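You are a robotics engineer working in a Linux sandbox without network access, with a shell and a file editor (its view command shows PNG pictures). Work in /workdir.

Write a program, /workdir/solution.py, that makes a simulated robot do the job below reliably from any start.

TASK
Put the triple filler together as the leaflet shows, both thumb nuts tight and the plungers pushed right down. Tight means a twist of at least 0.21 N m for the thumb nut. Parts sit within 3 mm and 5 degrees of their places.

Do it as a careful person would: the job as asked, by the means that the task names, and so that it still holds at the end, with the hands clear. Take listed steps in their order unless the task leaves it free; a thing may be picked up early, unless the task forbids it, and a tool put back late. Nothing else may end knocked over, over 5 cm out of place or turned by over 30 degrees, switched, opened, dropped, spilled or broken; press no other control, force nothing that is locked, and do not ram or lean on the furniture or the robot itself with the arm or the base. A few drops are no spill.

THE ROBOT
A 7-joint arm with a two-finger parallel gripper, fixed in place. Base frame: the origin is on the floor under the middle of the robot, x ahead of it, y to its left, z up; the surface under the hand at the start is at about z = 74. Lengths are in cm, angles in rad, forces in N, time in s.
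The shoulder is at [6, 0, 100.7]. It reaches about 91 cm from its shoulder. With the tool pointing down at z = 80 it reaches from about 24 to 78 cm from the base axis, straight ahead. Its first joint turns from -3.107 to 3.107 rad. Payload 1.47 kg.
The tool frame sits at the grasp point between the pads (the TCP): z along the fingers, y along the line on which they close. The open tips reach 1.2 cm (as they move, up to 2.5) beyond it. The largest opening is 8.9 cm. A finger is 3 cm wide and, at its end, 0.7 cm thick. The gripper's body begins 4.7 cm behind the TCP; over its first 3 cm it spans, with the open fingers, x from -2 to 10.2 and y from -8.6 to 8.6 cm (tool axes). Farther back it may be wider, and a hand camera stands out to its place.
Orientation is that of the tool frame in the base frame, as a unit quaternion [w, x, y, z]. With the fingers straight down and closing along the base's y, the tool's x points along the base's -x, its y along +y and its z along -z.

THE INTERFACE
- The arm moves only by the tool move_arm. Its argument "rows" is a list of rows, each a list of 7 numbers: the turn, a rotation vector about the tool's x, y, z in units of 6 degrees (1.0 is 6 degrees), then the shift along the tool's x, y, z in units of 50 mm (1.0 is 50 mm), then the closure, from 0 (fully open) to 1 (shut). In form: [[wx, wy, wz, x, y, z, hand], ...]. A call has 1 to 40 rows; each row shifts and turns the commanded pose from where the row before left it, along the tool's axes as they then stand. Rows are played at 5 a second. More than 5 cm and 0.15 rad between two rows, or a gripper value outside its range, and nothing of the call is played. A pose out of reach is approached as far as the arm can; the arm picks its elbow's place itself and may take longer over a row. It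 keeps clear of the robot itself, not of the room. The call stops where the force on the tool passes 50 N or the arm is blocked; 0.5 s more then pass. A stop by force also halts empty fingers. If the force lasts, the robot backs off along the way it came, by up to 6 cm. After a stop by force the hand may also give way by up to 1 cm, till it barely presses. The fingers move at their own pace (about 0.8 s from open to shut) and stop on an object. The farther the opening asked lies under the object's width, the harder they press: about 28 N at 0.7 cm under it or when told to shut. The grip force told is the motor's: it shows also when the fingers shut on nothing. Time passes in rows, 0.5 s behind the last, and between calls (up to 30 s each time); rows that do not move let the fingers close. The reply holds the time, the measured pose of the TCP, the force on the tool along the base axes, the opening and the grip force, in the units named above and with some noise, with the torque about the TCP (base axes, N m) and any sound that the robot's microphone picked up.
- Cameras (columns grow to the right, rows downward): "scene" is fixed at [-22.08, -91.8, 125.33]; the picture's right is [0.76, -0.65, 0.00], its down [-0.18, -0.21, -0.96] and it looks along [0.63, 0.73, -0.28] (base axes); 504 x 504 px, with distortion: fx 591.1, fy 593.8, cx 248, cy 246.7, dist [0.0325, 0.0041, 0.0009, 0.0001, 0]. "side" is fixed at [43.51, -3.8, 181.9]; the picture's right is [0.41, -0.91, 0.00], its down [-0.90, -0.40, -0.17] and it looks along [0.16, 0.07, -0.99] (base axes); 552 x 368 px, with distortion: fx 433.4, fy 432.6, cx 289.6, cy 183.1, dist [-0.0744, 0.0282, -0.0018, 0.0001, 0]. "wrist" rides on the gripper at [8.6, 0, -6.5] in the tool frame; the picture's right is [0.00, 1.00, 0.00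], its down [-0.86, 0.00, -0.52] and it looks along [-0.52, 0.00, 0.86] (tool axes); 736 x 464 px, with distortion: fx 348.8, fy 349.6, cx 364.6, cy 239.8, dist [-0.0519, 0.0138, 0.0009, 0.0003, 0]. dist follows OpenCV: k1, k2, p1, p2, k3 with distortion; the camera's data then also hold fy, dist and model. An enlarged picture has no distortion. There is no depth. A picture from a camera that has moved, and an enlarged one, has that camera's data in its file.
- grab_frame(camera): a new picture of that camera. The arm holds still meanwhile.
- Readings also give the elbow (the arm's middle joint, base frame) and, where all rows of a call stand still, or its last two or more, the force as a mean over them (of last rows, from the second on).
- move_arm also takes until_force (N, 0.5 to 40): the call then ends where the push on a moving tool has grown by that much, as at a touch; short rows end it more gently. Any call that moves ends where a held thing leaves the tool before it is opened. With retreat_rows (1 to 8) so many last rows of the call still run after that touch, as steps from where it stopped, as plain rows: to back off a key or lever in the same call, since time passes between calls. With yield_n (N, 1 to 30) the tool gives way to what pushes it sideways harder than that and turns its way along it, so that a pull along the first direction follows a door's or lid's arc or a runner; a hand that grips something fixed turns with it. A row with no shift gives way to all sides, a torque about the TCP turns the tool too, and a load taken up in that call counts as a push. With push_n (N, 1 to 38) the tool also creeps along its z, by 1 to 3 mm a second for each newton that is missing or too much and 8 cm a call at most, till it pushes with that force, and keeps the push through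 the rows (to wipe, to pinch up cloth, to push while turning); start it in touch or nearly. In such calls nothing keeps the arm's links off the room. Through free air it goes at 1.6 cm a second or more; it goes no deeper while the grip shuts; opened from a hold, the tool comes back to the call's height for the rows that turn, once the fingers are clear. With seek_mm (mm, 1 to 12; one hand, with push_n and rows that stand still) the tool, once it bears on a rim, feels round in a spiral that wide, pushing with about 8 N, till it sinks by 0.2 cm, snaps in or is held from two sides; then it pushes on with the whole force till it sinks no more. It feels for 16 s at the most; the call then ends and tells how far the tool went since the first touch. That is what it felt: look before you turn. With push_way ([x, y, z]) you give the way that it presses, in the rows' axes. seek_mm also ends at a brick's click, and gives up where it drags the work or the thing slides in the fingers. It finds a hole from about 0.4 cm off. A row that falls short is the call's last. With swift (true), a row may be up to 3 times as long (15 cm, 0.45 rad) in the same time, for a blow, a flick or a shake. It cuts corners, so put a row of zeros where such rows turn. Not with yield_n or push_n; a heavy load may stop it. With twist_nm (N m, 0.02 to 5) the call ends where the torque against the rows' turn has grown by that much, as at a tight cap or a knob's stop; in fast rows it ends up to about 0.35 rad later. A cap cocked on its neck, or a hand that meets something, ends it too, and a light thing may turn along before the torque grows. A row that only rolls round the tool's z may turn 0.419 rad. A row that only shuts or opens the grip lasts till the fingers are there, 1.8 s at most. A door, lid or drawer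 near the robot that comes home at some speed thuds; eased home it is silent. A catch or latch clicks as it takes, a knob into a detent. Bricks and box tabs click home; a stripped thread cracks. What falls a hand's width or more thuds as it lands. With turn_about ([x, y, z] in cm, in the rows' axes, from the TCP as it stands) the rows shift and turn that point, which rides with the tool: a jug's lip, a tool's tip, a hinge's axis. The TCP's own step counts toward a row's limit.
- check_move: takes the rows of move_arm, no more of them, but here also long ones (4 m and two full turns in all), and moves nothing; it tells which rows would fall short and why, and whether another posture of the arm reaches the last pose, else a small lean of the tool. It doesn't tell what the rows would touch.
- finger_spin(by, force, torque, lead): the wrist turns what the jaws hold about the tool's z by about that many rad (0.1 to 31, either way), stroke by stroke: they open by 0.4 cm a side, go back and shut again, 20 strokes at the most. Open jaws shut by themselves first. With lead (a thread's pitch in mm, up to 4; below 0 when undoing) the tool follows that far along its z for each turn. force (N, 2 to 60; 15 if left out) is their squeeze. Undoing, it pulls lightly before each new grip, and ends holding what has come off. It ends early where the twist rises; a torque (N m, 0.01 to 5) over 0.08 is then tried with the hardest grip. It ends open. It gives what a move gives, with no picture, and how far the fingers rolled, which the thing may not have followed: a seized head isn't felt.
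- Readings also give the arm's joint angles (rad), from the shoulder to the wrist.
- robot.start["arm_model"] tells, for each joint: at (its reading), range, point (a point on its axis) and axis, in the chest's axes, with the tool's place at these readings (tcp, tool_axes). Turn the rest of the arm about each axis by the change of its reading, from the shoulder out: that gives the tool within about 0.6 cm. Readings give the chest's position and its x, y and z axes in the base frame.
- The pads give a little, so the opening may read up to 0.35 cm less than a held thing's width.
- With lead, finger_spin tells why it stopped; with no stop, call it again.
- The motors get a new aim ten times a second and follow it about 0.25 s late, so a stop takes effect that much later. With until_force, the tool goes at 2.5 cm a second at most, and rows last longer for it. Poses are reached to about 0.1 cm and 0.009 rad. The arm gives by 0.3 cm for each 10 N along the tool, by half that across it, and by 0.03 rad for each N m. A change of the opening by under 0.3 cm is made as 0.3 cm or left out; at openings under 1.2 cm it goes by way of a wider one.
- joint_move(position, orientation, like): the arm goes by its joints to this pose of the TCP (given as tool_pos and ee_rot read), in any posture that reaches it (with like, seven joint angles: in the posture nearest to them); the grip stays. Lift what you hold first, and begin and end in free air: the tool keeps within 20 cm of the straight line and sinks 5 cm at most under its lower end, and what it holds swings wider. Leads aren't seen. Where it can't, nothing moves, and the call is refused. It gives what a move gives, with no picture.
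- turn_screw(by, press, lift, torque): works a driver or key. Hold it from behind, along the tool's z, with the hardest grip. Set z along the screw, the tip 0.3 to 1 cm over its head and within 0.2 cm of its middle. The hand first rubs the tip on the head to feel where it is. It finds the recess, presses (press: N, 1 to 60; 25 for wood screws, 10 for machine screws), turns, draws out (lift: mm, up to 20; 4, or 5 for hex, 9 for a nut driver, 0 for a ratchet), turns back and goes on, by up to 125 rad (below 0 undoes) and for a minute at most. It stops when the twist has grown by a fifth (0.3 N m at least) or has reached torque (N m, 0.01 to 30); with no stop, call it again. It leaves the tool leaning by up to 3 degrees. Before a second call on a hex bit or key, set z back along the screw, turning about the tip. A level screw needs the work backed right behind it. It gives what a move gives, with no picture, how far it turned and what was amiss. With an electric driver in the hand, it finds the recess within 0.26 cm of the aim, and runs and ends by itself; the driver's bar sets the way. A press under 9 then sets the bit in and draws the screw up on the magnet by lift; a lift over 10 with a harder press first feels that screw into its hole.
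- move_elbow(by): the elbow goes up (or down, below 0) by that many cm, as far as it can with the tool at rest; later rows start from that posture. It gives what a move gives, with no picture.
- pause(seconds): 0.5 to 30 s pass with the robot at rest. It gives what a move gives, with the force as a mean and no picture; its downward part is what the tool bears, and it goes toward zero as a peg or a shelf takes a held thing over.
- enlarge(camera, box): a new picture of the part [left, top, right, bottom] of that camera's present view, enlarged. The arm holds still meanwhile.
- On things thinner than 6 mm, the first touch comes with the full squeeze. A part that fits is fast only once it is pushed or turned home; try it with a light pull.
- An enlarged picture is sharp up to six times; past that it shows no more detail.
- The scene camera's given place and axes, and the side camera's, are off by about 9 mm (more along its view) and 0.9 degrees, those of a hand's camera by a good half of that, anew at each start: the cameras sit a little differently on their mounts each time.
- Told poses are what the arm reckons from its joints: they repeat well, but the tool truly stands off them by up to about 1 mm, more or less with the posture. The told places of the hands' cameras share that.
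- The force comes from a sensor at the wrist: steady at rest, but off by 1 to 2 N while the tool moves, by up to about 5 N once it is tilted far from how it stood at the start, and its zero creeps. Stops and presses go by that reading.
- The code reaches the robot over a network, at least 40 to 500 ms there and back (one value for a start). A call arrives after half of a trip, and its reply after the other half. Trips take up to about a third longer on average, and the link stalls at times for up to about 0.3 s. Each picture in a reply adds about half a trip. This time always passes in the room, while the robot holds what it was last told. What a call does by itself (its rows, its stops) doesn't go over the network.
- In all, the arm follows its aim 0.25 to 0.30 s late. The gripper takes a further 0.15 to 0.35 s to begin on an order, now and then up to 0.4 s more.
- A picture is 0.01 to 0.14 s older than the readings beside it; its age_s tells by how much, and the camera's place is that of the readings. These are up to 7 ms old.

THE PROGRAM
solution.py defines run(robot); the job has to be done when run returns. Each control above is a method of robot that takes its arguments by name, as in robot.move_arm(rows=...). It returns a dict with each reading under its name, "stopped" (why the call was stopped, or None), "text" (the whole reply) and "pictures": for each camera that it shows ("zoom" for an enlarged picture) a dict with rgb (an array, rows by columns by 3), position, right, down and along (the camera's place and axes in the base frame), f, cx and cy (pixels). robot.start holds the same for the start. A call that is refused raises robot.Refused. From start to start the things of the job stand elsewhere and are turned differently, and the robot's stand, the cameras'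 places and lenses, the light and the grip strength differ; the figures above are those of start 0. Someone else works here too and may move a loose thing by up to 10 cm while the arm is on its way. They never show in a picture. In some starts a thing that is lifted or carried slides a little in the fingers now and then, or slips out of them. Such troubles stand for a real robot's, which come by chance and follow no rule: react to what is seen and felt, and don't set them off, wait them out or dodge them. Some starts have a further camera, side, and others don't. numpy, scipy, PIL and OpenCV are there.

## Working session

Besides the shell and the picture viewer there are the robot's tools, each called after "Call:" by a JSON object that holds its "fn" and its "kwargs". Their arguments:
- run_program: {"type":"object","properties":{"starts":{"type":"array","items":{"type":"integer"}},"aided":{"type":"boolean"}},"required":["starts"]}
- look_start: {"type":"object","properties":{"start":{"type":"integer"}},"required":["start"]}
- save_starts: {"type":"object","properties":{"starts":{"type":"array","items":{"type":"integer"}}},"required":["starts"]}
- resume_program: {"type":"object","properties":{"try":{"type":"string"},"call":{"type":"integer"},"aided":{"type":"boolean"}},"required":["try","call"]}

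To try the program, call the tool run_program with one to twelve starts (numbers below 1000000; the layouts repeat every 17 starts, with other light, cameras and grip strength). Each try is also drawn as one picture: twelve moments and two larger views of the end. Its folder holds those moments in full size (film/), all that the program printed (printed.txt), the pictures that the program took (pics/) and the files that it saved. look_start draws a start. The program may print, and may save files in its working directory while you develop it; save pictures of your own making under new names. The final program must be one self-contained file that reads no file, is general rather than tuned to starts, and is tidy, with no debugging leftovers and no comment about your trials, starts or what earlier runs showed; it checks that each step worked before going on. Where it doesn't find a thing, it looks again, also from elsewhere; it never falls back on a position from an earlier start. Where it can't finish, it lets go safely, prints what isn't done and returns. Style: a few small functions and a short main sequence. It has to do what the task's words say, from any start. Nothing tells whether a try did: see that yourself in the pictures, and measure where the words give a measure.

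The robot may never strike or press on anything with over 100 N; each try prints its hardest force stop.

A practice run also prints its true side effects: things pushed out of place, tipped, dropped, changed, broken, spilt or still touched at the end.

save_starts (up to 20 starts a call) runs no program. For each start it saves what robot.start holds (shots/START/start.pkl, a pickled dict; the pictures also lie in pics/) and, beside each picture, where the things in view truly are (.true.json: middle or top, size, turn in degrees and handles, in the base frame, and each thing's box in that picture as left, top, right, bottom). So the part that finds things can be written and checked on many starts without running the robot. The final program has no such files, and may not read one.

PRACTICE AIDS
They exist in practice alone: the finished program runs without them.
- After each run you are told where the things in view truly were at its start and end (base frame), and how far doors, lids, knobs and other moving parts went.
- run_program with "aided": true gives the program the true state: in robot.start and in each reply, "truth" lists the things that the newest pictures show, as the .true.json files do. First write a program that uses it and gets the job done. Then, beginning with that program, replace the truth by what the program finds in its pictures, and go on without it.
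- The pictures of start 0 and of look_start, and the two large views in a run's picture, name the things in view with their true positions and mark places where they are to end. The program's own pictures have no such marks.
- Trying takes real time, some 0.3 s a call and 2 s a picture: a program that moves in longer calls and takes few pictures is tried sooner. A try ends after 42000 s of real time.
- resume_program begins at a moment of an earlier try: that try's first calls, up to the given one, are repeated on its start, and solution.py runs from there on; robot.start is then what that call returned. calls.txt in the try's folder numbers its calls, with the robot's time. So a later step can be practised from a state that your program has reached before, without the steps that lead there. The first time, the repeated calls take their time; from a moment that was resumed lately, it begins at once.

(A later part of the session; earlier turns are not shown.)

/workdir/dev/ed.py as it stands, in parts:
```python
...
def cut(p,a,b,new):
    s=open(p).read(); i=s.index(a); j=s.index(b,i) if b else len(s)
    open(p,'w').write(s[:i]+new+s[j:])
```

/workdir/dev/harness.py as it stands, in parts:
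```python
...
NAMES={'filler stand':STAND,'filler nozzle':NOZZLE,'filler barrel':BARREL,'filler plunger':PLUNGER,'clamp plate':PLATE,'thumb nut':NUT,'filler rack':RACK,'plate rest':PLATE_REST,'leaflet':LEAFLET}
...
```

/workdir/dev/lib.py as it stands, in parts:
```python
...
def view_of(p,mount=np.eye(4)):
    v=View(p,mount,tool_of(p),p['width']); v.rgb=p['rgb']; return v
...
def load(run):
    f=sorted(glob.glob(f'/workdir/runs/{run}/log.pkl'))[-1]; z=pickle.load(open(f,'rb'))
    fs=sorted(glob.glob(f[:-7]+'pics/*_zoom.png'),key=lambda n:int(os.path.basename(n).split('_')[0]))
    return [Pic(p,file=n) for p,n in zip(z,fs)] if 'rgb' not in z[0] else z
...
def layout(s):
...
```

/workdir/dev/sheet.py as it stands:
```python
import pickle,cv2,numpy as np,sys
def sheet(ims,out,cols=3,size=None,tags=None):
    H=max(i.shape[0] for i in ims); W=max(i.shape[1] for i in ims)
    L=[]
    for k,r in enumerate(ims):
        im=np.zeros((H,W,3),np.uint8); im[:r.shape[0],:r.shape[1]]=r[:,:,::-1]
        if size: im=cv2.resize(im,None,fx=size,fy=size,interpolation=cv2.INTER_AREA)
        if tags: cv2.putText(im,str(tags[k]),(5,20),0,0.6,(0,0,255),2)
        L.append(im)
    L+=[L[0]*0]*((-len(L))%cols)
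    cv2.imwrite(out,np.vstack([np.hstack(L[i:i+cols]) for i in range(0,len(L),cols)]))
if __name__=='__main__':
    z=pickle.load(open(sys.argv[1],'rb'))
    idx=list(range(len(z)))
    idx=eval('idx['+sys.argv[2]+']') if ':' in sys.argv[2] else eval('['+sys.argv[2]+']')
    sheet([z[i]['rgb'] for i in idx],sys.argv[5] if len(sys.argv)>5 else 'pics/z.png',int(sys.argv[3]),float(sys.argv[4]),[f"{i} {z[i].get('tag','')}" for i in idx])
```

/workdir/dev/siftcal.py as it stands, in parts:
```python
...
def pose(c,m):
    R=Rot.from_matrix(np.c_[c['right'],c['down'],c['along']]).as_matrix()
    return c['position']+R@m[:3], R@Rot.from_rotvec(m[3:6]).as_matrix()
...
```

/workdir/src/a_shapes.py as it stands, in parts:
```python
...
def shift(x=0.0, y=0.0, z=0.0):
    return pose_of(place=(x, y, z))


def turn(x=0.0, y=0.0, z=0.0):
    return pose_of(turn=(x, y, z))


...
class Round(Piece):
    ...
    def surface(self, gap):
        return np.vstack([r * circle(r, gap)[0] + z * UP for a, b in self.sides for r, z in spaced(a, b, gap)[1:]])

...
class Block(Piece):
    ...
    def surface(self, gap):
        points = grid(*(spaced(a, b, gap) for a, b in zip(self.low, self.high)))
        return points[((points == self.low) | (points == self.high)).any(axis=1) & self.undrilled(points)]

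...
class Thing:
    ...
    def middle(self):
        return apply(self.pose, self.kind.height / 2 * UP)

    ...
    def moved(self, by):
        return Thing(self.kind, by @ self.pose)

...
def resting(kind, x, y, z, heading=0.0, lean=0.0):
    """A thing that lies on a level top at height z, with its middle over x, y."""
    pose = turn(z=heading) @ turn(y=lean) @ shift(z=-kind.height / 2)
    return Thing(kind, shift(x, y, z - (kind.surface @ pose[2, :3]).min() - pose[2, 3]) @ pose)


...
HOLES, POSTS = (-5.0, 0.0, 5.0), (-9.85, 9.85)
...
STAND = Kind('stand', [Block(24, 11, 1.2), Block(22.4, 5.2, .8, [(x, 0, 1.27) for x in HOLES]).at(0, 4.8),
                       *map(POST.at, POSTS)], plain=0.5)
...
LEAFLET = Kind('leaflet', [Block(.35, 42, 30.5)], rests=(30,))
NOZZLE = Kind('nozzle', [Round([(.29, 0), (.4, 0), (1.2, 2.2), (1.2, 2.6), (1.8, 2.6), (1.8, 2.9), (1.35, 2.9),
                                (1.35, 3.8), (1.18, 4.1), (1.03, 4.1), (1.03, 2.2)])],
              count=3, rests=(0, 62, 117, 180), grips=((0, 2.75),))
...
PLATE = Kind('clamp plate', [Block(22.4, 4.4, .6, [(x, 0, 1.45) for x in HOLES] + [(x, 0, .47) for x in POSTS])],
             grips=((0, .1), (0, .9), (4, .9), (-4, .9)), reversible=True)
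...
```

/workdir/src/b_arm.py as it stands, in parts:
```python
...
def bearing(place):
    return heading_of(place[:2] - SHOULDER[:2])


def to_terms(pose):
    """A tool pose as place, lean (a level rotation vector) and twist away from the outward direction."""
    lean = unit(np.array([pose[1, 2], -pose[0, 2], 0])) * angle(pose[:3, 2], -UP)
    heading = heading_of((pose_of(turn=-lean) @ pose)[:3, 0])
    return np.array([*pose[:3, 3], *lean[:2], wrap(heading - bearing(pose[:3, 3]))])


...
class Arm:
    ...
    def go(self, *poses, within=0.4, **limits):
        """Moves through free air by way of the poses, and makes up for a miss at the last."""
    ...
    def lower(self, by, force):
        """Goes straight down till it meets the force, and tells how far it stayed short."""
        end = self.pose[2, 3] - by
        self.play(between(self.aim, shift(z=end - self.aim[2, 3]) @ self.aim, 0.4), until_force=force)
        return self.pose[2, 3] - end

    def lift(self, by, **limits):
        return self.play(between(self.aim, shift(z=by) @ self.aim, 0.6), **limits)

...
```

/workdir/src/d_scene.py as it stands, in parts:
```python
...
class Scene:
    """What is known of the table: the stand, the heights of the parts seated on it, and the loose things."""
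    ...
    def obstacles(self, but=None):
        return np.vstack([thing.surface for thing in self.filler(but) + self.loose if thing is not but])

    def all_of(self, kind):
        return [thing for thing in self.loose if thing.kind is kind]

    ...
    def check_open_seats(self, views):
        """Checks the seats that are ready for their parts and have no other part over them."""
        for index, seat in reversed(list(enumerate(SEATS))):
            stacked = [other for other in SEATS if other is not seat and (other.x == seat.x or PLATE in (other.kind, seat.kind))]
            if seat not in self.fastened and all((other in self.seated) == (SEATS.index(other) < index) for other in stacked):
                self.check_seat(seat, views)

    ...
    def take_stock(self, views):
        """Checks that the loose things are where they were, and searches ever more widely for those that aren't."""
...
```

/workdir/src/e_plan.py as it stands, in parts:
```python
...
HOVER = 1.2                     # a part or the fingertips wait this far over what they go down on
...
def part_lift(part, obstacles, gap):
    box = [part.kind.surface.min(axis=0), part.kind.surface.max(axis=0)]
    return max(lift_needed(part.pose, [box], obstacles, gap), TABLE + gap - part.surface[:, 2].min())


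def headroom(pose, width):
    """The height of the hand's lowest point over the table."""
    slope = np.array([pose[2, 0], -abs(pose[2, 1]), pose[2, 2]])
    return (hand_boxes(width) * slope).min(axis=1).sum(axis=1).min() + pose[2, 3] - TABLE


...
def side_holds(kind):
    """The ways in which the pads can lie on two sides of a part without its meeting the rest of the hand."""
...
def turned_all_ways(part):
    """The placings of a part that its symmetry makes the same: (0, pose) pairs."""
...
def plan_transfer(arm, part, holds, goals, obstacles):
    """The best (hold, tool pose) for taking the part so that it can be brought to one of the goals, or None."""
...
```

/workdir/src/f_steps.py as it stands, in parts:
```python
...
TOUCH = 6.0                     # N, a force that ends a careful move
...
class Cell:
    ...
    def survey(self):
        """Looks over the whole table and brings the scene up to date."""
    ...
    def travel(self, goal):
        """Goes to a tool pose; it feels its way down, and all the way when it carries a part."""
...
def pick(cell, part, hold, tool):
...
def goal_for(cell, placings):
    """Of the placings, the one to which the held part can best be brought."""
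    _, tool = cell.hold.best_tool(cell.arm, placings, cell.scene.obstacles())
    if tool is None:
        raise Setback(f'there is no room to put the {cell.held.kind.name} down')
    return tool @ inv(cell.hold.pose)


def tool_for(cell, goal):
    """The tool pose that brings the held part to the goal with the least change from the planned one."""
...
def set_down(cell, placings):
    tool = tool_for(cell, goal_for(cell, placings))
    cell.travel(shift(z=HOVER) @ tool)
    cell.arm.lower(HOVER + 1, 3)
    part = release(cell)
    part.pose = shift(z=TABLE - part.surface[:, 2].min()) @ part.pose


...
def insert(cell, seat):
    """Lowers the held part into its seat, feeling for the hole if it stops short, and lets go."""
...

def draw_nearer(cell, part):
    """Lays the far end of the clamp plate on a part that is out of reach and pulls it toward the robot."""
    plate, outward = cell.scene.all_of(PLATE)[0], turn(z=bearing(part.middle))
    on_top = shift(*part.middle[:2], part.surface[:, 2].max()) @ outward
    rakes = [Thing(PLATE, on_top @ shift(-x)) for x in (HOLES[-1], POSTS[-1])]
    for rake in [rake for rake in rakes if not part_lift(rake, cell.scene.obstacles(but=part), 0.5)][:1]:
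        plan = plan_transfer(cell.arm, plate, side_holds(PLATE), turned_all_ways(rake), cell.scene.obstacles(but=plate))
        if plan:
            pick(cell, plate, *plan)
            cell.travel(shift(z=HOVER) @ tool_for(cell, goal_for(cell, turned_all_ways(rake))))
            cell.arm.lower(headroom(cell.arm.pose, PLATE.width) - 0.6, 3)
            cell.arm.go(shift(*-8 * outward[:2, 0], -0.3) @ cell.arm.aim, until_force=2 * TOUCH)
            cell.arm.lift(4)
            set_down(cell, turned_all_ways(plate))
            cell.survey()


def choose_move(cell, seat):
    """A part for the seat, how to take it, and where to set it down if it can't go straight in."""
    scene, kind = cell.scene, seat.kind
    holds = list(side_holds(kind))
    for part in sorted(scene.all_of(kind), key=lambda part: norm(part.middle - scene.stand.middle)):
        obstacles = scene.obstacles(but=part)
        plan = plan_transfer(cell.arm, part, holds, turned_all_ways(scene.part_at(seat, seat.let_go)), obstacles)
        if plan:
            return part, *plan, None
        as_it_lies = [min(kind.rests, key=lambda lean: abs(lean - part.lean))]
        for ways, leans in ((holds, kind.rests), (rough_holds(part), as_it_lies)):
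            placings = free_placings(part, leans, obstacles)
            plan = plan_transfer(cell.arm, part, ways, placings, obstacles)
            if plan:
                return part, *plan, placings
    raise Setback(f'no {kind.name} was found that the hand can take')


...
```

```bash
cd /workdir && cat src/c_vision.py dev/harness.py dev/build.sh dev/t24.py dev/lib.py
```

```text
# ---------------------------------------------------------------- matching shapes to pictures

# How far a fit may be expected to move a pose: along x, y, z (cm) and about x, y, z (degrees).
LEVEL = (1, 1, 0, 0, 0, 10)
LOOSE = (1, 1, 1, 10, 10, 10)
FIXED = (0, 0, 0, 0, 0, 0)
MOUNT_ERROR = (.6, .6, .6, .6, .6, .6)
OPPONENTS = np.float32([[1 / 3, 1 / 3, 1 / 3], [.7, 0, -.7], [-.35, .7, -.35]])


def in_steps(blur):
    """The nearest of a few widths, so that blurred pictures can be used again."""
    return 1.5 ** int(np.clip(round(np.log(blur) / np.log(1.5)), 1, 7))


def told_pose(picture):
    return np.r_[np.transpose([picture[key] for key in ('right', 'down', 'along', 'position')]), [[0, 0, 0, 1]]]


class View:
    """An undistorted picture of the wrist camera; mount is the camera's true pose in its told frame."""

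    def __init__(self, picture, mount, tool, width):
        self.pose = told_pose(picture) @ mount
        self.f, self.centre = picture['f'], np.array([picture['cx'], picture['cy']])
        self.colours = np.log(np.float32(picture['rgb']) + 30) @ OPPONENTS.T
        self.free = np.pad(np.ones(np.subtract(self.colours.shape[:2], 6), np.uint8), 3)
        for (low, high), side in product(hand_boxes(width)[:4], (-1, 1)):
            corners = grid(*zip(low - 0.1, high + (0.2, 0.3, 0.1))) * (1, side, 1)
            cv2.fillConvexPoly(self.free, cv2.convexHull(np.int32(self.project(apply(tool, corners)))), 0)

    def project(self, points):
        local = apply(inv(self.pose), points)
        return self.centre + self.f * local[..., :2] / np.maximum(local[..., 2:], 0.5)

    def scale(self, point):
        """Pixels to a cm at that point."""
        return self.f / max(apply(inv(self.pose), point)[2], 0.5)

    def pick(self, image, pixels):
        column, row = np.moveaxis(np.clip(pixels + 0.5, 0, np.subtract(image.shape[1::-1], 1)).astype(int), -1, 0)
        return image[row, column]

    def shows(self, points):
        return self.pick(self.free, self.project(points)) > 0

    @lru_cache(24)
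    def smoothed(self, blur):
        return cv2.GaussianBlur(self.colours, (0, 0), blur)

    @lru_cache(48)
    def grain(self, blur):
        """Each pixel's edge direction as a complex number with the angle doubled; soft shadows count little."""
        sharp, soft = (cv2.GaussianBlur(self.colours, (0, 0), blur * share) for share in (0.35, 1))
        down, right = np.gradient(sharp - 0.9 * soft, axis=(0, 1))
        square = ((right + 1j * down) ** 2).sum(axis=2)
        real, imaginary, size = (cv2.GaussianBlur(np.float32(part), (0, 0), blur * 0.45)
                                 for part in (square.real, square.imag, abs(square)))
        faint = 5 * np.quantile(size, 0.3) + (0.015 / blur) ** 2 + 0.1 * cv2.GaussianBlur(size, (0, 0), blur * 3)
        return np.complex64((real + 1j * imaginary) / (size + faint))

    def is_blank(self, points, radius):
        """Which points are seen to have next to no edges round them."""
        shown = self.shows(points)
        if not shown.any():
            return shown
        scale = self.scale(points[shown].mean(axis=0))
        busy = (abs(self.grain(in_steps(0.2 * scale))) > 0.3) | (self.free == 0)
        share = cv2.blur(np.float32(busy), (int(1.4 * radius * scale) + 1,) * 2)
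        return shown & (self.pick(share, self.project(points)) < 0.03)

    def outline(self, thing, others=(), coarse=False):
        """The edges of a thing that no other hides: points, their tangents, and which are thin lines."""
        eye = self.pose[:3, 3]
        cell = 2 ** round(np.log2(norm(eye - thing.middle) / (6 if coarse else 40)))
        edges = thing.kind.outline(tuple((apply(inv(thing.pose), eye) // cell + 0.5) * cell), coarse)
        points = apply(thing.pose, edges[:, :3])
        seen = np.ones(len(points), bool)
        for other in others:
            aside = norm(np.cross(other.middle - eye, unit(thing.middle - eye)))
            if other is not thing and aside < other.kind.radius + thing.kind.radius:
                seen &= ~other.kind.hides(apply(inv(other.pose), points), apply(inv(other.pose), eye))
        return points[seen], edges[seen, 3:6] @ thing.pose[:3, :3].T, edges[seen, 6] > 0

    def strike_out(self, thing):
        """Masks the outline of a thing, so that its edges aren't taken for those of another."""
        if self.shows(thing.surface).any():
            points, tangents, _ = self.outline(thing)
            dashes = self.project(points[:, None] + tangents[:, None] * [[-0.25], [0.25]])
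            cv2.polylines(self.free, np.int32(dashes + 0.5), False, 0, 2)

    def normals(self, points, tangents):
        return unit((self.project(points + 0.01 * tangents) - self.project(points)) @ [[0, 1], [-1, 0]])

    def agreement(self, thing, offsets, tolerance, others=()):
        """For each offset of the thing: the outline's points that edges bear out, and those in sight, as shares."""
        points, tangents, _ = self.outline(thing, others, coarse=True)
        expected = np.complex64(self.normals(points, tangents) @ [1, -1j]) ** 2
        lens = np.array([[self.f, 0, self.centre[0] + 0.5], [0, self.f, self.centre[1] + 0.5], [0, 0, 1]]) @ self.pose[:3, :3].T
        u, v, depth = np.float32(lens @ (points - self.pose[:3, 3]).T)[:, None] + np.float32(lens @ offsets.T)[..., None]
        rows, columns = self.free.shape
        index = np.clip(v / depth, 0, rows - 1).astype(int) * columns + np.clip(u / depth, 0, columns - 1).astype(int)
        grain = self.grain(in_steps(tolerance * self.scale(thing.middle) / 1.5))
        free = self.free.take(index)
        return np.array([((grain.take(index) * free) @ expected).real, free.sum(axis=1)]) / max(len(points), 1)

    def matches(self, thing, others, reach):
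        """Edges near the outline: rows of point (thing's frame), normal of the edge's plane of sight, weight."""
        points, tangents, thin = self.outline(thing, others)
        pixels, normals = self.project(points), self.normals(points, tangents)
        span = max(2.5, reach * self.scale(thing.middle))
        steps = np.linspace(-span, span, 21)
        blur = in_steps(span / 3.3) / 2.1
        image = self.smoothed(blur)

        def sample(across, along=0.0):
            spots = pixels[:, None] + normals[:, None] * (steps[:, None] + across) + along * normals[:, None, ::-1] * (1, -1)
            return cv2.remap(image, np.float32(spots), None, cv2.INTER_LINEAR, borderMode=cv2.BORDER_REPLICATE)

        if len(points) == 0:
            return np.zeros((0, 7))
        before, here, after = sample(-blur), sample(0), sample(blur)
        strength = np.where(thin[:, None], 2 * (before + after - 2 * here)[..., 0], norm(after - before, axis=2))
        askew = norm(sample(0, blur) - sample(0, -blur), axis=2)[:, 1:-1]
        left, middle, right = strength[:, :-2], strength[:, 1:-1], strength[:, 2:]
        plain = np.maximum(middle - 2 * askew, 0) * (middle > left) * (middle >= right)
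        plain = plain / (plain + 0.03)
        best = np.arange(len(points)), (plain * np.exp(-2 * (steps[1:-1] / span) ** 2)).argmax(axis=1)
        peak = (left - right)[best] / np.minimum(2 * (left + right - 2 * middle)[best], -1e-6)
        found = pixels + normals * (steps[1:-1][best[1]] + np.clip(peak, -1, 1) * span / 10)[:, None]
        planes = np.c_[normals, -((found - self.centre) * normals).sum(axis=1) / self.f]
        clear = np.all([self.pick(self.free, found + side * normals) for side in (-3, 0, 3)], axis=0)
        return np.c_[apply(inv(thing.pose), points), planes, plain[best]][clear]


class Camera:
    """The wrist camera."""

    def __init__(self, arm):
        picture = arm.call('grab_frame', camera='wrist')['pictures']['wrist']
        self.arm, self.mount, self.on_tool = arm, np.eye(4), inv(arm.pose) @ told_pose(picture)
        self.f, self.centre = picture['f'], np.array([picture['cx'], picture['cy']])
        self.size = np.array(picture['rgb'].shape[1::-1])

    def shoot(self, *boxes):
        """Views of parts of the picture, whose corners are given as shares of its size."""
        self.arm.call('pause', seconds=0.5)
        replies = [self.arm.call('enlarge', camera='wrist', box=(np.clip(box, 0, 1) * self.size).ravel().tolist())
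                   for box in boxes]
        return [View(reply['pictures']['zoom'], self.mount, self.arm.pose, self.arm.width) for reply in replies]

    def wide(self):
        return self.shoot([(0, 0), (1, 1)])

    def quarters(self):
        return self.shoot(*([corner, corner + 0.52] for corner in grid((0, 0.48), (0, 0.48))))

    def close_up(self, thing, margin):
        local = apply(inv(self.arm.pose @ self.on_tool @ self.mount), thing.surface)
        reach = [(local[:, :2] + side * margin) / np.maximum(local[:, 2:], 1) for side in (-1, 1)]
        shares = np.clip((self.centre + self.f * np.vstack(reach)) / self.size, 0, 1)
        return self.shoot([shares.min(axis=0) - 0.03, shares.max(axis=0) + 0.03])


def adjust(thing, sightings, spreads, freedom, axes=np.eye(4), mount_freedom=FIXED):
    """Moves the thing, and turns the camera in its mount, till the outline lies on the (view, matches) given."""
    freedom, total = np.r_[freedom, mount_freedom], np.zeros(12)
    pivot = shift(*thing.middle - axes[:3, 3]) @ axes
    for spread in spreads:
        pose = pivot @ pose_of(total[:3], total[3:6]) @ inv(pivot) @ thing.pose
        mount = pose_of(total[6:9], total[9:])
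        normal, gradient = np.eye(12), total / (freedom + 1e-9)
        for view, matches in sightings:
            camera, planes = view.pose @ mount, matches[:, 3:6]
            seen, about = apply(inv(camera) @ pose, matches[:, :3]), apply(inv(pivot) @ pose, matches[:, :3])
            ways = planes @ (inv(pivot) @ camera)[:3, :3].T
            slopes = np.c_[ways, np.radians(np.cross(about, ways)), -planes, -np.radians(np.cross(seen, planes))] * freedom
            misses = (planes * seen).sum(axis=1)
            weights = matches[:, 6] / (1 + (misses / spread) ** 2) ** 2 / (2 * spreads[-1]) ** 2
            normal += slopes.T * weights @ slopes
            gradient += slopes.T * weights @ misses
        total -= freedom * np.linalg.solve(normal, gradient)
    return pivot @ pose_of(total[:3], total[3:6]) @ inv(pivot) @ thing.pose, pose_of(total[6:9], total[9:])


def fit(thing, views, others=(), freedom=LEVEL, axes=np.eye(4), reaches=(.4, .3, .2, .12, .08), in_sight=0.7):
    """A copy of the thing that lies on the edges near it, and the share of its outline that they bear out."""
    others = [other for other in others if other is not thing]
    views = [view for view in views if view.shows(thing.surface).any()] or views[:1]
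    for reach in reaches:
        sightings = [(view, view.matches(thing, others, reach)) for view in views]
        thing = Thing(thing.kind, adjust(thing, sightings, np.geomspace(2 * reach, reach / 2, 4), freedom, axes)[0])
    support = [matches[:, 6] / (1 + ((apply(inv(view.pose) @ thing.pose, matches[:, :3]) * matches[:, 3:6]).sum(axis=1)
                                     / max(0.06, 1 / view.scale(thing.middle))) ** 4) for view, matches in sightings]
    return thing, np.hstack(support).sum() / max(len(np.hstack(support)), in_sight * len(thing.kind.outline()))


def best_offset(thing, views, offsets, tolerance, others=()):
    """The thing shifted by the offset that agrees best with the views: (agreement, thing)."""
    views = [view for view in views if view.shows(thing.middle + offsets).any()] or views[:1]
    borne_out, in_sight = sum(view.agreement(thing, offsets, tolerance, others) for view in views)
    scores = borne_out / np.maximum(in_sight + 0.1, 0.8)
    return scores.max(), thing.moved(shift(*offsets[scores.argmax()]))


def scan(kind, views, spots, tolerance, leans=(0,), headings=(), others=()):
    """The likeliest ways for a thing to lie on the spots, the best first: (agreement, thing)."""
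    found = []
    spots = spots[~np.any([view.is_blank(spots + min(kind.height / 2, 2) * UP, min(kind.radius, 6)) for view in views], axis=0)]
    patches = np.unique(spots // (tolerance * 24, tolerance * 24, 0.1), axis=0, return_inverse=True)[1]
    for patch, lean in product(range(patches.max() + 1 if len(spots) else 0), leans):
        here = spots[patches == patch]
        all_round = np.arange(0, 360 if kind.is_round and not kind.reversible else 180, 100 * tolerance / kind.radius)
        for heading in headings or ([0] if kind.is_round and lean % 180 == 0 else all_round):
            thing = resting(kind, *here.mean(axis=0), heading, lean)
            found.append(best_offset(thing, views, here - here.mean(axis=0), tolerance, others))
    return sorted(found, key=lambda pair: -pair[0])


def calibrate(stand, views):
    """Finds how the camera truly sits on its mount from views of the stand: (the stand's pose, mount)."""
    sightings = []
    for view in views:
        around = grid(spaced(-2.4, 2.4, 0.2), spaced(-2.4, 2.4, 0.2), (-1, 0, 1))
        seen, support = fit(best_offset(stand, [view], around, 0.25)[1], [view], freedom=LOOSE)
        if support > 0.4 and view.shows(seen.surface).mean() > 0.6:
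            sightings.append((view, view.matches(seen, (), 0.08)))
    return adjust(stand, sightings, np.geomspace(3, 0.06, 10), LEVEL, mount_freedom=MOUNT_ERROR)




# ---- development harness
import pickle as _pickle, time as _time, traceback as _tb
NAMES={'filler stand':STAND,'filler nozzle':NOZZLE,'filler barrel':BARREL,'filler plunger':PLUNGER,'clamp plate':PLATE,'thumb nut':NUT,'filler rack':RACK,'plate rest':PLATE_REST,'leaflet':LEAFLET}
def from_truth(t):
    k=NAMES[t['name']]; x,y,_=t['centre']
    if k is LEAFLET: return Thing(k,shift(x,y,74)@turn(z=t['yaw']+90)@shift(-9.7)@turn(y=30))
    return resting(k,x,y,t['foot_top_z'][0],t['yaw'],t['tilt'])
_LOG=[]; _PICS=[]
def note(*a):
    _LOG.append('# '+' '.join(str(np.round(x,2)) if isinstance(x,(float,np.ndarray)) else str(x) for x in a))
class Spy:
    STD=('time','tool_pos','ee_rot','contact_force','ft_torque','gripper_width','grasp_force','joint angles','elbow','chest position','chest axes',"joints allow a turn about the tool's z of")
    def __init__(s,r): s._r=r; s.start=r.start; s.Refused=r.Refused; s.n=0; s.last=r.start
    def __getattr__(s,name):
        def call(**k):
            brief={a:(len(b) if a=='rows' else np.round(b,2).tolist() if not isinstance(b,str) else b) for a,b in k.items() if a not in ('like','orientation','push_way','position')}
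            try: r=getattr(s._r,name)(**k)
            except Exception as e:
                _LOG.append(f'{s.n} {name} {brief} REFUSED {e}'); raise
            s.n+=1
            line=f'{s.n} {name} {brief}'
            if 'tool_pos' in r and name not in ('grab_frame',):
                s.last=r
                line+=f" t{r['time']} p{r['tool_pos']} F{r['contact_force']} T{r['ft_torque']} w{r['gripper_width']} g{r['grasp_force']} "+' | '.join(l for l in r['text'].split('\n') if l.split(':')[0] not in s.STD)
            for c,p in r.get('pictures',{}).items():
                if c=='zoom':
                    p=dict(p); del p['rgb']; p.update(n=s.n,truth=r.get('truth'),read={q:s.last[q] for q in ('tool_pos','ee_rot','gripper_width','joint angles','contact_force')},tag=str(s.n))
                    p['tool']=(np.array(s.last['tool_pos']),Rotation.from_quat(np.roll(s.last['ee_rot'],-1)).as_matrix()); p['width']=s.last['gripper_width']
                    line+=f' pic{len(_PICS)}'; _PICS.append(p)
            _LOG.append(line)
            return r
        return call
_run=run
def run(robot):
    t0=_time.process_time()
    try: _run(Spy(robot))
    except Exception: print(_tb.format_exc()[-900:])
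    finally:
        open('log.txt','w').write('\n'.join(_LOG)+'\n'); _pickle.dump(_PICS,open('log.pkl','wb'))
        print('cpu %.0f s, %d pics, %d MB'%(_time.process_time()-t0,len(_PICS),__import__('resource').getrusage(0).ru_maxrss/1000))
def _fmt(x):
    if isinstance(x,Thing): return '%s%s l%.1f h%.1f'%(x.kind.name[-6:],np.round(x.middle,2).tolist(),x.lean,x.heading)
    if isinstance(x,Seat): return 'seat(%s %g)'%(x.kind.name[-6:],x.x)
    if isinstance(x,Hold): return 'hold(c%.1f l%.0f%s)'%(x.cost,angle(x.pose[:3,2],-UP),'' if x.is_firm else ' rough')
    if isinstance(x,np.ndarray) and x.shape==(4,4): return str(np.round(to_terms(x),1).tolist())
    if isinstance(x,tuple): return ' '.join(map(_fmt,x))
    if isinstance(x,(bool,int,np.bool_)): return str(x)
    if isinstance(x,(float,np.floating)): return '%.2f'%x
    return ''
def _trace(owner,name,after=None,before=False):
    f=owner[name] if isinstance(owner,dict) else getattr(owner,name)
    def g(*a,**k):
        if before: note('>>>',name,_fmt(a))
        try: r=f(*a,**k)
        except Setback as e: note('!!!',name,e,after(*a) if after else ''); raise
        if not before or r is not None: note(name,_fmt(a),'->',_fmt(r),after(*a) if after else '')
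        return r
    owner.__setitem__(name,g) if isinstance(owner,dict) else setattr(owner,name,g)
_FITS=[]; _fit=fit
def fit(*a,**k):
    r=_fit(*a,**k); _FITS.append(r); del _FITS[:-6]; return r
def _last(n): return lambda *a:'fits '+' '.join('%.2f'%(q/t.kind.plain) for t,q in _FITS[-n:] if t.kind.name==_FITS[-1][0].kind.name)
_G=globals()
for _n in ('pick','insert','set_down','screw','draw_nearer'): _trace(_G,_n,before=True)
_trace(_G,'as_held',_last(5)); _trace(Cell,'look_again',_last(4))
_trace(Scene,'find_stand',_last(5))
_trace(Scene,'check_seat',lambda s,seat,*a:'%s foot %.2f off %.2f lean %.1f %s'%(s.seated.get(seat),_FITS[-1][0].foot,norm((_FITS[-1][0].middle-s.part_at(seat,0).middle)[:2]),_FITS[-1][0].lean,_last(1)()))
_admit=Scene.admit; _Q={}
def _adm(s,found,*a):
    _Q.update({id(t):l for l,t in found}); return _admit(s,found,*a)
Scene.admit=_adm
_trace(Scene,'take_stock',lambda s,*a:'; '.join('%s %d,%d,%.1f l%d q%.2f'%(t.kind.name[-4:],*t.middle[:2].round(),t.foot,t.lean,_Q[id(t)]) for t in s.loose)+' LACKS '+','.join(k.name for k in NAMES.values() if s.lacks(k)))
_shoot=Camera.shoot
def _sh(s,*b):
    r=_shoot(s,*b)
    for p in _PICS[-len(b):]: p['mount']=s.mount
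    return r
Camera.shoot=_sh
#!/bin/bash
cd /workdir; if [ "$1" = final ]; then cat src/[a-z]_*.py > solution.py; else cat src/[a-z]_*.py dev/harness.py > solution.py; fi; python3 -c "exec(open('solution.py').read())"; wc -l solution.py
from lib import *
sc,arm=layout(11)
part=max(sc.all_of(NOZZLE),key=lambda t:t.middle[0]); part.pose=resting(NOZZLE,91.6,29.8,74,0,180).pose
plate=sc.all_of(PLATE)[0]; outward=turn(z=bearing(part.middle))
on_top = shift(*part.middle[:2], part.surface[:, 2].max()) @ outward
for x in (5,9.85):
    rake=Thing(PLATE,on_top@shift(-x)); print(x,part_lift(rake,sc.obstacles(but=part),.5))
    for h in side_holds(PLATE):
        for c,t in h.options(turned_all_ways(rake)):
            if stretch(t)<LONGEST_STRETCH and h.opening>5.5 and h.cost>=2: print(to_terms(t),'%.1f'%h.cost,hindrance(arm,t,h,sc.obstacles(but=plate)),h.best_tool(arm,turned_all_ways(plate),sc.obstacles(but=plate))[0])
import pickle,json,time,types,sys,glob
sys.path.insert(0,'/workdir/dev')
from sheet import sheet
import os
exec(''.join(open(f).read() for f in sorted(glob.glob('/workdir/src/[a-z]_*.py'))))
exec(open('/workdir/dev/harness.py').read().split('_LOG=[]')[0])
np.set_printoptions(precision=2,suppress=True,linewidth=200)
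def tool_of(p):
    T=np.eye(4); T[:3,3],T[:3,:3]=p['tool']; return T
def view_of(p,mount=np.eye(4)):
    v=View(p,mount,tool_of(p),p['width']); v.rgb=p['rgb']; return v
def things_of(p): return [from_truth(t) for t in p['truth'] if t['name'] in NAMES]
class Pic(dict):
    def __missing__(s,k):
        if k=='rgb': return cv2.imread(s['file'])[:,:,::-1].copy()
        raise KeyError(k)
def load(run):
    f=sorted(glob.glob(f'/workdir/runs/{run}/log.pkl'))[-1]; z=pickle.load(open(f,'rb'))
    fs=sorted(glob.glob(f[:-7]+'pics/*_zoom.png'),key=lambda n:int(os.path.basename(n).split('_')[0]))
    return [Pic(p,file=n) for p,n in zip(z,fs)] if 'rgb' not in z[0] else z
def draw(v,things,others=(),k=1,mask=True,col=(255,0,0)):
    im=cv2.resize(v.rgb,None,fx=k,fy=k,interpolation=cv2.INTER_CUBIC)
    if mask:
        cs,_=cv2.findContours(cv2.resize(v.free,None,fx=k,fy=k),cv2.RETR_LIST,cv2.CHAIN_APPROX_NONE); cv2.drawContours(im,cs,-1,(0,160,0),1)
    for t in things:
        P,_,th=v.outline(t,others)
        for q,h in zip(v.project(P),th):
            if abs(q).max()<5000: cv2.circle(im,tuple(np.int32(((q+.5)*k-.5)*16)),16,(255,0,255) if h else col,-1,cv2.LINE_AA,4)
    return im
SHORT={k.name[-6:].strip():k for k in NAMES.values()}
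TH=r'([a-z ]{6})\[([-\d., e]+)\] l([-\d.]+) h([-\d.]+)'
def parse_things(line):
    out=[]
    for n,m,l,h in re.findall(TH,line):
        k=SHORT[n.strip()]; out.append(Thing(k,shift(*eval(m))@turn(z=float(h))@turn(y=float(l))@shift(z=-k.height/2)))
    return out
def events(run):
    """(line, last picture, seated dict)"""
    z=load(run); pic=None; seated={}; lastidx=-1
    for line in open(f'/workdir/runs/{run}/log.txt'):
        m=re.search(r' pic(\d+)',line)
        if m: pic=int(m[1])
        if line[0]=='#':
            yield line,z,pic,dict(seated)
            m=re.match(r'# (check_seat|screw)\s+seat\((.{6}) (\S+)\).*?->\s+(\S+)',line)
            if m:
                seat=[s for s in SEATS if s.kind is SHORT[m[2].strip()] and s.x==float(m[3])][0]
                if m[1]=='screw': seated[seat]=seat.home
                elif m[4]=='None': seated.pop(seat,None)
                else: seated[seat]=float(m[4])
def layout(s):
    th={}
    for f in glob.glob(f'/workdir/shots/{s}/**/*.true.json',recursive=True):
        j=json.load(open(f)); j=j['things'] if isinstance(j,dict) and 'things' in j else j
        for t in j:
            if t['name'] in NAMES: th[t['name'],tuple(t['centre'])]=from_truth(t)
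    th=list(th.values()); sc=Scene([t for t in th if t.kind is STAND][0]); sc.loose=[t for t in th if t.kind is not STAND]
    return sc,Arm(types.SimpleNamespace(start=pickle.load(open(f'/workdir/shots/{s}/start.pkl','rb'))))
```

```bash
cd /workdir && cat dev/ed.py dev/s.sh && grep '^#' runs/017_start11/log.txt | head -20 | cut -c1-700; cat runs/017_start11/printed.txt | head -30
```

```text
def sub(p,*pairs):
    s=open(p).read()
    for a,b in pairs:
        assert s.count(a)==1,(p,a,s.count(a))
        s=s.replace(a,b)
    open(p,'w').write(s)
def cut(p,a,b,new):
    s=open(p).read(); i=s.index(a); j=s.index(b,i) if b else len(s)
    open(p,'w').write(s[:i]+new+s[j:])
#!/bin/bash
# s.sh run fromcall tocall [cols]
a=$(grep -n "^$2 " runs/$1/log.txt | head -1 | cut -d: -f1); b=$(grep -n "^$3 " runs/$1/log.txt | head -1 | cut -d: -f1)
sed -n "${a},${b:-9999}p" runs/$1/log.txt | grep -v 'pause' | sed -e "s/'//g" -e 's/move_arm //' -e 's/, /,/g' -e 's/mean force: \[[^]]*\]//' -e 's/{camera.*}//' -e 's/ T\[[^]]*\]//' -e 's/the force on the tool changed.*/touch/' -e 's/until_force: /uf/' -e 's/rows: //' | grep -v 'joint_move' | awk '/enlarge/{if(last)next; last=1; print; next}{last=0; print}' | cut -c1-${4:-190}
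# find_stand   -> 1.04 stand[63.37, -0.09, 81.05] l0.0 h90.0 fits 1.32 1.13 1.12 1.10 1.04
# check_seat  seat(nozzle 5)  ->  None foot 3.61 off 0.14 lean 0.2 fits 0.13
# check_seat  seat(nozzle 0)  ->  3.0 foot 3.18 off 0.17 lean 0.2 fits 1.13
# check_seat  seat(nozzle -5)  ->  3.0 foot 3.18 off 0.13 lean 0.3 fits 1.14
# take_stock   ->  rack 66,27,0.0 l0 q1.00; flet 92,5,0.1 l29 q0.78; late 74,-28,1.6 l0 q0.98; nger 54,30,0.0 l0 q1.13; nger 57,24,0.0 l0 q1.07; nger 70,21,0.6 l0 q1.03; rrel 41,-25,0.0 l0 q1.28; rrel 55,-17,0.2 l0 q1.11; rrel 59,-25,0.2 l0 q1.10;  nut 76,-4,0.2 l0 q1.01;  nut 78,1,0.2 l0 q0.99; rest 74,-28,0.0 l0 q1.00; zzle 91,30,4.1 l180 q0.90 LACKS 
# >>> draw_nearer  nozzle[91.45, 29.73, 76.05] l180.0 h-0.3
# find_stand   -> 1.11 stand[63.37, 0.02, 81.05] l0.0 h90.0 fits 1.11
# check_seat  seat(barrel 0)  ->  None foot 5.90 off 0.02 lean 1.0 fits 0.53
# check_seat  seat(barrel -5)  ->  None foot 5.81 off 0.03 lean 0.4 fits 0.45
# check_seat  seat(nozzle 5)  ->  None foot 3.60 off 0.07 lean 0.1 fits 0.10
# check_seat  seat(nozzle 0)  ->  3.0 foot 3.19 off 0.13 lean 0.2 fits 1.14
# check_seat  seat(nozzle -5)  ->  3.0 foot 3.19 off 0.03 lean 0.1 fits 1.12
# take_stock   ->  flet 92,5,0.1 l29 q0.78; rrel 41,-25,0.0 l0 q1.30; rrel 55,-17,0.2 l0 q1.27; rrel 59,-25,0.2 l0 q1.24;  nut 78,1,0.2 l0 q1.19;  nut 76,-4,0.2 l0 q1.17; nger 54,30,0.0 l0 q1.14; nger 57,24,0.0 l0 q1.08; rack 66,27,0.0 l0 q1.04; late 74,-28,1.6 l0 q1.02; nger 70,21,0.6 l0 q1.00; rest 74,-28,0.0 l0 q0.91; zzle 91,30,4.1 l180 q0.81 LACKS 
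# >>> draw_nearer  nozzle[91.47, 29.71, 76.05] l180.0 h-0.0
# find_stand   -> 1.11 stand[63.36, -0.01, 81.05] l0.0 h90.0 fits 1.11
# check_seat  seat(barrel 0)  ->  None foot 6.00 off 0.08 lean 0.4 fits 0.42
# check_seat  seat(barrel -5)  ->  None foot 6.07 off 0.05 lean 0.2 fits 0.52
# check_seat  seat(nozzle 5)  ->  None foot 2.83 off 0.07 lean 0.1 fits 0.13
# check_seat  seat(nozzle 0)  ->  3.0 foot 3.15 off 0.13 lean 0.2 fits 1.15
# check_seat  seat(nozzle -5)  ->  3.0 foot 3.16 off 0.05 lean 0.1 fits 1.17
Setback: no nozzle was found that the hand can take
Setback: no nozzle was found that the hand can take
Setback: no nozzle was found that the hand can take
Setback: no nozzle was found that the hand can take
Setback: no nozzle was found that the hand can take
Setback: no nozzle was found that the hand can take
Setback: no nozzle was found that the hand can take
Setback: no nozzle was found that the hand can take
Setback: no nozzle was found that the hand can take
Setback: no nozzle was found that the hand can take
Setback: no nozzle was found that the hand can take
Setback: no nozzle was found that the hand can take
Setback: no nozzle was found that the hand can take
Setback: no nozzle was found that the hand can take
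Setback: no nozzle was found that the hand can take
Not done: hanging the nozzles in the stand, setting the barrels on, laying the clamp plate on, screwing the thumb nuts tight, pushing the plungers in
cpu 138 s, 186 pics, 612 MB
```

```bash
cd /workdir && export OMP_NUM_THREADS=1 OPENBLAS_NUM_THREADS=1 && python3 - <<'E'
import sys; sys.path.insert(0,'dev')
from ed import *
cut('src/f_steps.py','def draw_nearer','def choose_move','''def draw_nearer(cell, part):
    """Lays a far hole of the clamp plate on a part that is out of reach and pulls it toward the robot."""
    arm, scene, plate = cell.arm, cell.scene, cell.scene.all_of(PLATE)[0]
    on_top = shift(*part.middle[:2], part.surface[:, 2].max()) @ turn(z=bearing(part.middle))
    for hole, aslant in product((HOLES[-1], POSTS[-1]), (0, -10, 10, -20, 20, -35, 35)):
        rake = Thing(PLATE, on_top @ turn(z=aslant) @ shift(-hole))
        pull = shift(*-8 * rake.pose[:2, 0], -0.3)
        if any(part_lift(each, scene.obstacles(but=part), 0.4) for each in (rake, rake.moved(pull))):
            continue
        plan = plan_transfer(arm, plate, side_holds(PLATE), turned_all_ways(rake), scene.obstacles(but=plate))
        if plan:
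            pick(cell, plate, *plan)
            cell.travel(shift(z=HOVER) @ tool_for(cell, goal_for(cell, turned_all_ways(rake))))
            arm.lower(headroom(arm.pose, PLATE.width) - 0.6, 3)
            arm.go(pull @ arm.aim, until_force=2 * TOUCH)
            arm.lift(4)
            set_down(cell, turned_all_ways(plate))
            return cell.survey()


''')
E
dev/build.sh; cat > dev/t24.py <<'E'
from lib import *
sc,arm=layout(11)
part=max(sc.all_of(NOZZLE),key=lambda t:t.middle[0]); part.pose=resting(NOZZLE,91.45,29.73,74,0,180).pose
plate=sc.all_of(PLATE)[0]
L=sc.all_of(LEAFLET)[0]; print(L.middle,L.heading)
on_top = shift(*part.middle[:2], part.surface[:, 2].max()) @ turn(z=bearing(part.middle))
for hole, aslant in product((HOLES[-1], POSTS[-1]), (0, -10, 10, -20, 20, -35, 35)):
    rake = Thing(PLATE, on_top @ turn(z=aslant) @ shift(-hole))
    pull = shift(*-8 * rake.pose[:2, 0], -0.3)
    t=time.time();plan=plan_transfer(arm, plate, side_holds(PLATE), turned_all_ways(rake), sc.obstacles(but=plate))
    print(hole,aslant,[part_lift(each, sc.obstacles(but=part), 0.4) for each in (rake, rake.moved(pull))],plan and to_terms(plan[1]),time.time()-t)
E
cd dev; python3 t24.py
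```

```text
1569 solution.pyTraceback (most recent call last):
  File "/workdir/dev/t24.py", line 5, in <module>
    L=sc.all_of(LEAFLET)[0]; print(L.middle,L.heading)
      ~~~~~~~~~~~~~~~~~~^^^
IndexError: list index out of range
```

```bash
cd /workdir/dev && export OMP_NUM_THREADS=1 OPENBLAS_NUM_THREADS=1 && cat t25.py; python3 - <<'E'
from lib import *
z=load('017_start11')
for p in z[:20]:
    if p['truth']:
        for t in p['truth']:
            if 'leaf' in t['name']: print(t); 
E
```

```text
from lib import *
for run in sys.argv[1:]:
    z=load(run); V=[view_of(p,p['mount']) for p in z[6:18]]
    true=[t for p in z for t in things_of(p) if t.kind is LEAFLET][:1] or layout(int(run.split('start')[1])%17)[0].all_of(LEAFLET)
    t0=time.time(); c=Scene(None).search_upright(LEAFLET,V,None)
    print(run,'%.0fs'%(time.time()-t0),[(t.middle,round(t.heading,1),round(settled(t,V,[])[0],2)) for t in true],'shown %.2f'%np.any([v.shows(c[0][1].surface) for v in V],axis=0).mean(),' '.join('%.2f%s%.0f'%(q,t.middle[:2].round(1),t.heading) for q,t in c[:3]))
    if len(sys.argv)==2: sheet([draw(v,[c[0][1]]) for v in V if v.shows(c[0][1].surface).any()],'pics/z.png',3,.6)
{'name': 'leaflet', 'centre': [94.4, 5.2, 87.3], 'size': [42.0, 19.3, 26.5], 'yaw': -91.0, 'tilt': 0, 'foot_top_z': [74.0, 100.5]}
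{'name': 'leaflet', 'centre': [94.4, 5.2, 87.3], 'size': [42.0, 19.3, 26.5], 'yaw': -91.0, 'tilt': 0, 'foot_top_z': [74.0, 100.5]}
{'name': 'leaflet', 'centre': [94.4, 5.2, 87.3], 'size': [42.0, 19.3, 26.5], 'yaw': -91.0, 'tilt': 0, 'foot_top_z': [74.0, 100.5]}
```

```bash
cd /workdir/dev && export OMP_NUM_THREADS=1 OPENBLAS_NUM_THREADS=1 && sed -i "s/^L=.*/sc.loose.append(from_truth({'name': 'leaflet', 'centre': [94.4, 5.2, 87.3], 'yaw': -91.0}))/" t24.py && python3 t24.py
```

```text
5.0 0 [np.float64(4.156257294498275), np.float64(5.599999994400003)] [ 74.87 -22.96  77.66 -29.78   3.66 -78.56] 0.4292736053466797
5.0 -10 [0.0, 0.0] [ 74.87 -22.96  77.66 -29.78   3.66 -78.56] 0.3070688247680664
5.0 10 [np.float64(6.098446617219715), np.float64(6.3984466169197125)] [ 74.87 -22.96  77.66 -29.78   3.66 -78.56] 0.8008816242218018
5.0 -20 [0.0, 0.0] [ 74.87 -22.96  77.66 -29.78   3.66 -78.56] 0.4144721031188965
5.0 20 [np.float64(7.263760210852579), np.float64(7.5637602105525765)] [ 74.97 -22.11  77.46 -29.78   3.66 -79.23] 1.7000439167022705
5.0 -35 [np.float64(17.751582553548356), 0.0] [ 74.89 -22.77  77.53 -39.7    4.87 -78.71] 0.34081435203552246
5.0 35 [np.float64(8.817511669029733), np.float64(9.11751166872973)] None 0.4159259796142578
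9.85 0 [np.float64(4.156257294498275), np.float64(5.599999994400003)] [ 74.4  -26.81  77.08 -29.78   3.66 -75.6 ] 0.6765689849853516
9.85 -10 [0.0, 0.0] [ 74.4  -26.81  77.08 -29.78   3.66 -75.6 ] 0.4046285152435303
9.85 10 [np.float64(6.098446617219715), np.float64(5.599999994400003)] [ 74.4  -26.81  77.08 -29.78   3.66 -75.6 ] 0.4912731647491455
9.85 -20 [0.0, 0.0] [ 74.4  -26.81  77.08 -29.78   3.66 -75.6 ] 0.28658461570739746
9.85 20 [np.float64(7.263760210852579), np.float64(2.1256301069325425)] [ 74.84 -23.17  77.76 -19.85   2.44 -78.4 ] 1.3220851421356201
9.85 -35 [0.0, 0.0] [ 74.41 -26.74  77.53 -39.7    4.87 -75.65] 0.6100943088531494
9.85 35 [np.float64(8.817511669029733), np.float64(5.2331330232868485)] [ 74.88 -22.84  77.88 -29.78   3.66 -78.66] 1.2887861728668213
```

Call:
{"fn": "resume_program", "kwargs": {"try": "014_start11", "call": 85, "aided": true}}

```text
start 11: the program ran to its end; ended at 493 s after 290 calls; force stops 0; side effects: none; picture: runs/018_start11/film.png
truly, at the start (base frame, cm): filler stand middle [63.5, 0.0, 81.1], turned -90.0 degrees; filler nozzle middle [81.7, 32.3, 76.0], turned -59.0 degrees; filler barrel middle [41.5, -25.6, 77.0], turned 82.0 degrees; filler plunger middle [54.1, 30.2, 78.2], turned -96.0 degrees; filler nozzle middle [42.3, 11.8, 76.0], turned 125.0 degrees; filler barrel middle [58.7, -25.6, 77.0], turned -174.0 degrees; filler plunger middle [57.1, 23.7, 78.2], turned 66.0 degrees; filler nozzle middle [65.5, 15.8, 76.0], turned -2.0 degrees; filler barrel middle [55.3, -17.3, 77.0], turned 108.0 degrees; filler plunger middle [70.0, 21.0, 78.8], turned -90.0 degrees; clamp plate middle [74.3, -27.6, 75.9], turned -97.0 degrees; thumb nut middle [78.4, 1.1, 74.7],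 turned 6.0 degrees; thumb nut middle [76.0, -4.4, 74.7], turned -159.0 degrees
truly, at the end (base frame, cm): filler stand middle [63.5, 0.0, 81.1], turned -90.0 degrees; filler nozzle middle [91.6, 29.8, 76.0], turned -152.0 degrees; filler barrel middle [41.5, -25.6, 77.0], turned 82.0 degrees; filler plunger middle [54.1, 30.2, 78.2], turned -96.0 degrees; filler nozzle middle [63.4, 0.0, 79.0], turned 30.0 degrees; filler barrel middle [58.7, -25.6, 77.0], turned -174.0 degrees; filler plunger middle [57.1, 23.7, 78.2], turned 66.0 degrees; filler nozzle middle [63.5, -5.0, 79.0], turned 17.0 degrees; filler barrel middle [55.3, -17.3, 77.0], turned 108.0 degrees; filler plunger middle [70.0, 21.0, 78.8], turned -90.0 degrees; clamp plate middle [74.3, -27.6, 75.9], turned -97.0 degrees; thumb nut middle [78.4, 1.1, 74.7], turned 6.0 degrees; thumb nut middle [76.0, -4.4, 74.7], turned -159.0 degrees
Setback: no nozzle was found that the hand can take
Setback: no nozzle was found that the hand can take
Setback: no nozzle was found that the hand can take
Setback: no nozzle was found that the hand can take
Setback: no nozzle was found that the hand can take
Setback: no nozzle was found that the hand can take
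Setback: no nozzle was found that the hand can take
Setback: no nozzle was found that the hand can take
Setback: no nozzle was found that the hand can take
Setback: no nozzle was found that the hand can take
Setback: no nozzle was found that the hand can take
Setback: no nozzle was found that the hand can take
Setback: no nozzle was found that the hand can take
Setback: no nozzle was found that the hand can take
Setback: no nozzle was found that the hand can take
Not done: hanging the nozzles in the stand, setting the barrels on, laying the clamp plate on, screwing the thumb nuts tight, pushing the plungers in
cpu 144 s, 186 pics, 604 MB
```

```bash
cd /workdir/dev && export OMP_NUM_THREADS=1 OPENBLAS_NUM_THREADS=1 && cat > t26.py <<'E'
from lib import *
z=load('018_start11'); V=[view_of(p,p['mount']) for p in z[6:18]]
_,arm=layout(11)
sc=Scene(resting(STAND,63.37,-.09,74,90)); sc.check_open_seats(V); sc.take_stock(V)
pickle.dump([(t.kind.name,t.pose) for t in sc.loose],open('sc11.pkl','wb'))
part=sc.all_of(NOZZLE)[0]; plate=sc.all_of(PLATE)[0]
print(plate.pose, sc.all_of(LEAFLET)[0].pose)
on_top = shift(*part.middle[:2], part.surface[:, 2].max()) @ turn(z=bearing(part.middle))
for hole, aslant in product((HOLES[-1], POSTS[-1]), (0, -10, -20,)):
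    rake = Thing(PLATE, on_top @ turn(z=aslant) @ shift(-hole))
    pull = shift(*-8 * rake.pose[:2, 0], -0.3)
    t=time.time();plan=plan_transfer(arm, plate, side_holds(PLATE), turned_all_ways(rake), sc.obstacles(but=plate))
    print(hole,aslant,[part_lift(each, sc.obstacles(but=part), 0.4) for each in (rake, rake.moved(pull))],plan and to_terms(plan[1]),time.time()-t)
E
python3 t26.py
```

```text
[[  0.13  -0.99   0.    74.17]
 [  0.99   0.13   0.   -27.53]
 [  0.     0.     1.    75.6 ]
 [  0.     0.     0.     1.  ]] [[ 0.87  0.02  0.5  84.89]
 [-0.02  1.   -0.01  5.26]
 [-0.5   0.    0.87 74.09]
 [ 0.    0.    0.    1.  ]]
5.0 0 [np.float64(3.0784437007779153), np.float64(5.599999994400003)] [ 74.76 -22.9   77.66 -29.76   3.79 -78.84] 0.825359582901001
5.0 -10 [0.0, np.float64(8.548717281064987e-15)] [ 74.76 -22.9   77.66 -29.76   3.79 -78.84] 0.6712050437927246
5.0 -20 [0.0, np.float64(8.548717281064987e-15)] [ 74.76 -22.9   77.66 -29.76   3.79 -78.84] 1.328709602355957
9.85 0 [np.float64(3.0784437007779153), np.float64(5.599999994400003)] [ 74.26 -26.87  77.66 -29.76   3.79 -75.78] 1.9287796020507812
9.85 -10 [0.0, np.float64(8.548717281064987e-15)] [ 74.26 -26.87  77.66 -29.76   3.79 -75.78] 1.5810480117797852
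9.85 -20 [0.0, np.float64(8.548717281064987e-15)] [ 74.26 -26.87  77.66 -29.76   3.79 -75.78] 1.401618242263794
```

```bash
cd /workdir && export OMP_NUM_THREADS=1 OPENBLAS_NUM_THREADS=1 && python3 - <<'E'
import sys; sys.path.insert(0,'dev')
from ed import *
cut('src/f_steps.py','def draw_nearer','def choose_move','''def draw_nearer(cell, part):
    """Hooks a far hole of the clamp plate over a part that is out of reach and pulls it toward the robot."""
    arm, scene, plate = cell.arm, cell.scene, cell.scene.all_of(PLATE)[0]
    hooked = shift(*part.middle[:2], part.surface[:, 2].max() - 1) @ turn(z=bearing(part.middle))
    for hole, aslant in product((HOLES[-1], POSTS[-1]), (0, -10, 10, -20, 20, -35, 35)):
        rake = Thing(PLATE, hooked @ turn(z=aslant) @ turn(y=10) @ shift(-hole))
        pull = shift(*-8 * rake.pose[:2, 0])
        if any(part_lift(each, scene.obstacles(but=part), 0.2) for each in (rake, rake.moved(pull))):
            continue
        plan = plan_transfer(arm, plate, side_holds(PLATE), turned_all_ways(rake), scene.obstacles(but=plate))
        if plan:
            pick(cell, plate, *plan)
            cell.travel(shift(z=HOVER + 1) @ tool_for(cell, goal_for(cell, turned_all_ways(rake))))
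            arm.lower(HOVER + 1, 3)
            arm.go(pull @ arm.aim, until_force=2 * TOUCH)
            arm.lift(4)
            set_down(cell, turned_all_ways(plate))
            return cell.survey()


''')
E
dev/build.sh; cd dev; cat > t26.py <<'E'
from lib import *
_,arm=layout(11)
sc=Scene(resting(STAND,63.37,-.09,74,90)); K={k.name:k for k in NAMES.values()}
sc.loose=[Thing(K[n],p) for n,p in pickle.load(open('sc11.pkl','rb'))]
part=sc.all_of(NOZZLE)[0]; plate=sc.all_of(PLATE)[0]
hooked = shift(*part.middle[:2], part.surface[:, 2].max() - 1) @ turn(z=bearing(part.middle))
for hole, aslant in product((HOLES[-1], POSTS[-1]), (0, -10, -20,)):
    rake = Thing(PLATE, hooked @ turn(z=aslant) @ turn(y=10) @ shift(-hole))
    pull = shift(*-8 * rake.pose[:2, 0])
    t=time.time();plan=plan_transfer(arm, plate, side_holds(PLATE), turned_all_ways(rake), sc.obstacles(but=plate))
    print(hole,aslant,[part_lift(each, sc.obstacles(but=part), 0.2) for each in (rake, rake.moved(pull))],plan and to_terms(plan[1]),time.time()-t)
E
python3 t26.py
```

```text
1569 solution.py
5.0 0 [np.float64(1.9976974388420832), np.float64(3.584573628935631)] [ 74.79 -22.71  77.53 -39.68   5.06 -78.99] 0.784160852432251
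5.0 -10 [0.0, 0.0] [ 74.79 -22.71  77.53 -39.68   5.06 -78.99] 0.7065334320068359
5.0 -20 [0.0, 0.0] [ 74.79 -22.71  77.53 -39.68   5.06 -78.99] 1.1197268962860107
9.85 0 [np.float64(1.9976974388420976), np.float64(3.584573628935631)] [ 74.28 -26.68  77.53 -39.68   5.06 -75.92] 1.400695562362671
9.85 -10 [0.0, 0.0] [ 74.28 -26.68  77.53 -39.68   5.06 -75.92] 1.3786735534667969
9.85 -20 [0.0, 0.0] [ 74.28 -26.68  77.53 -39.68   5.06 -75.92] 1.1612122058868408
```

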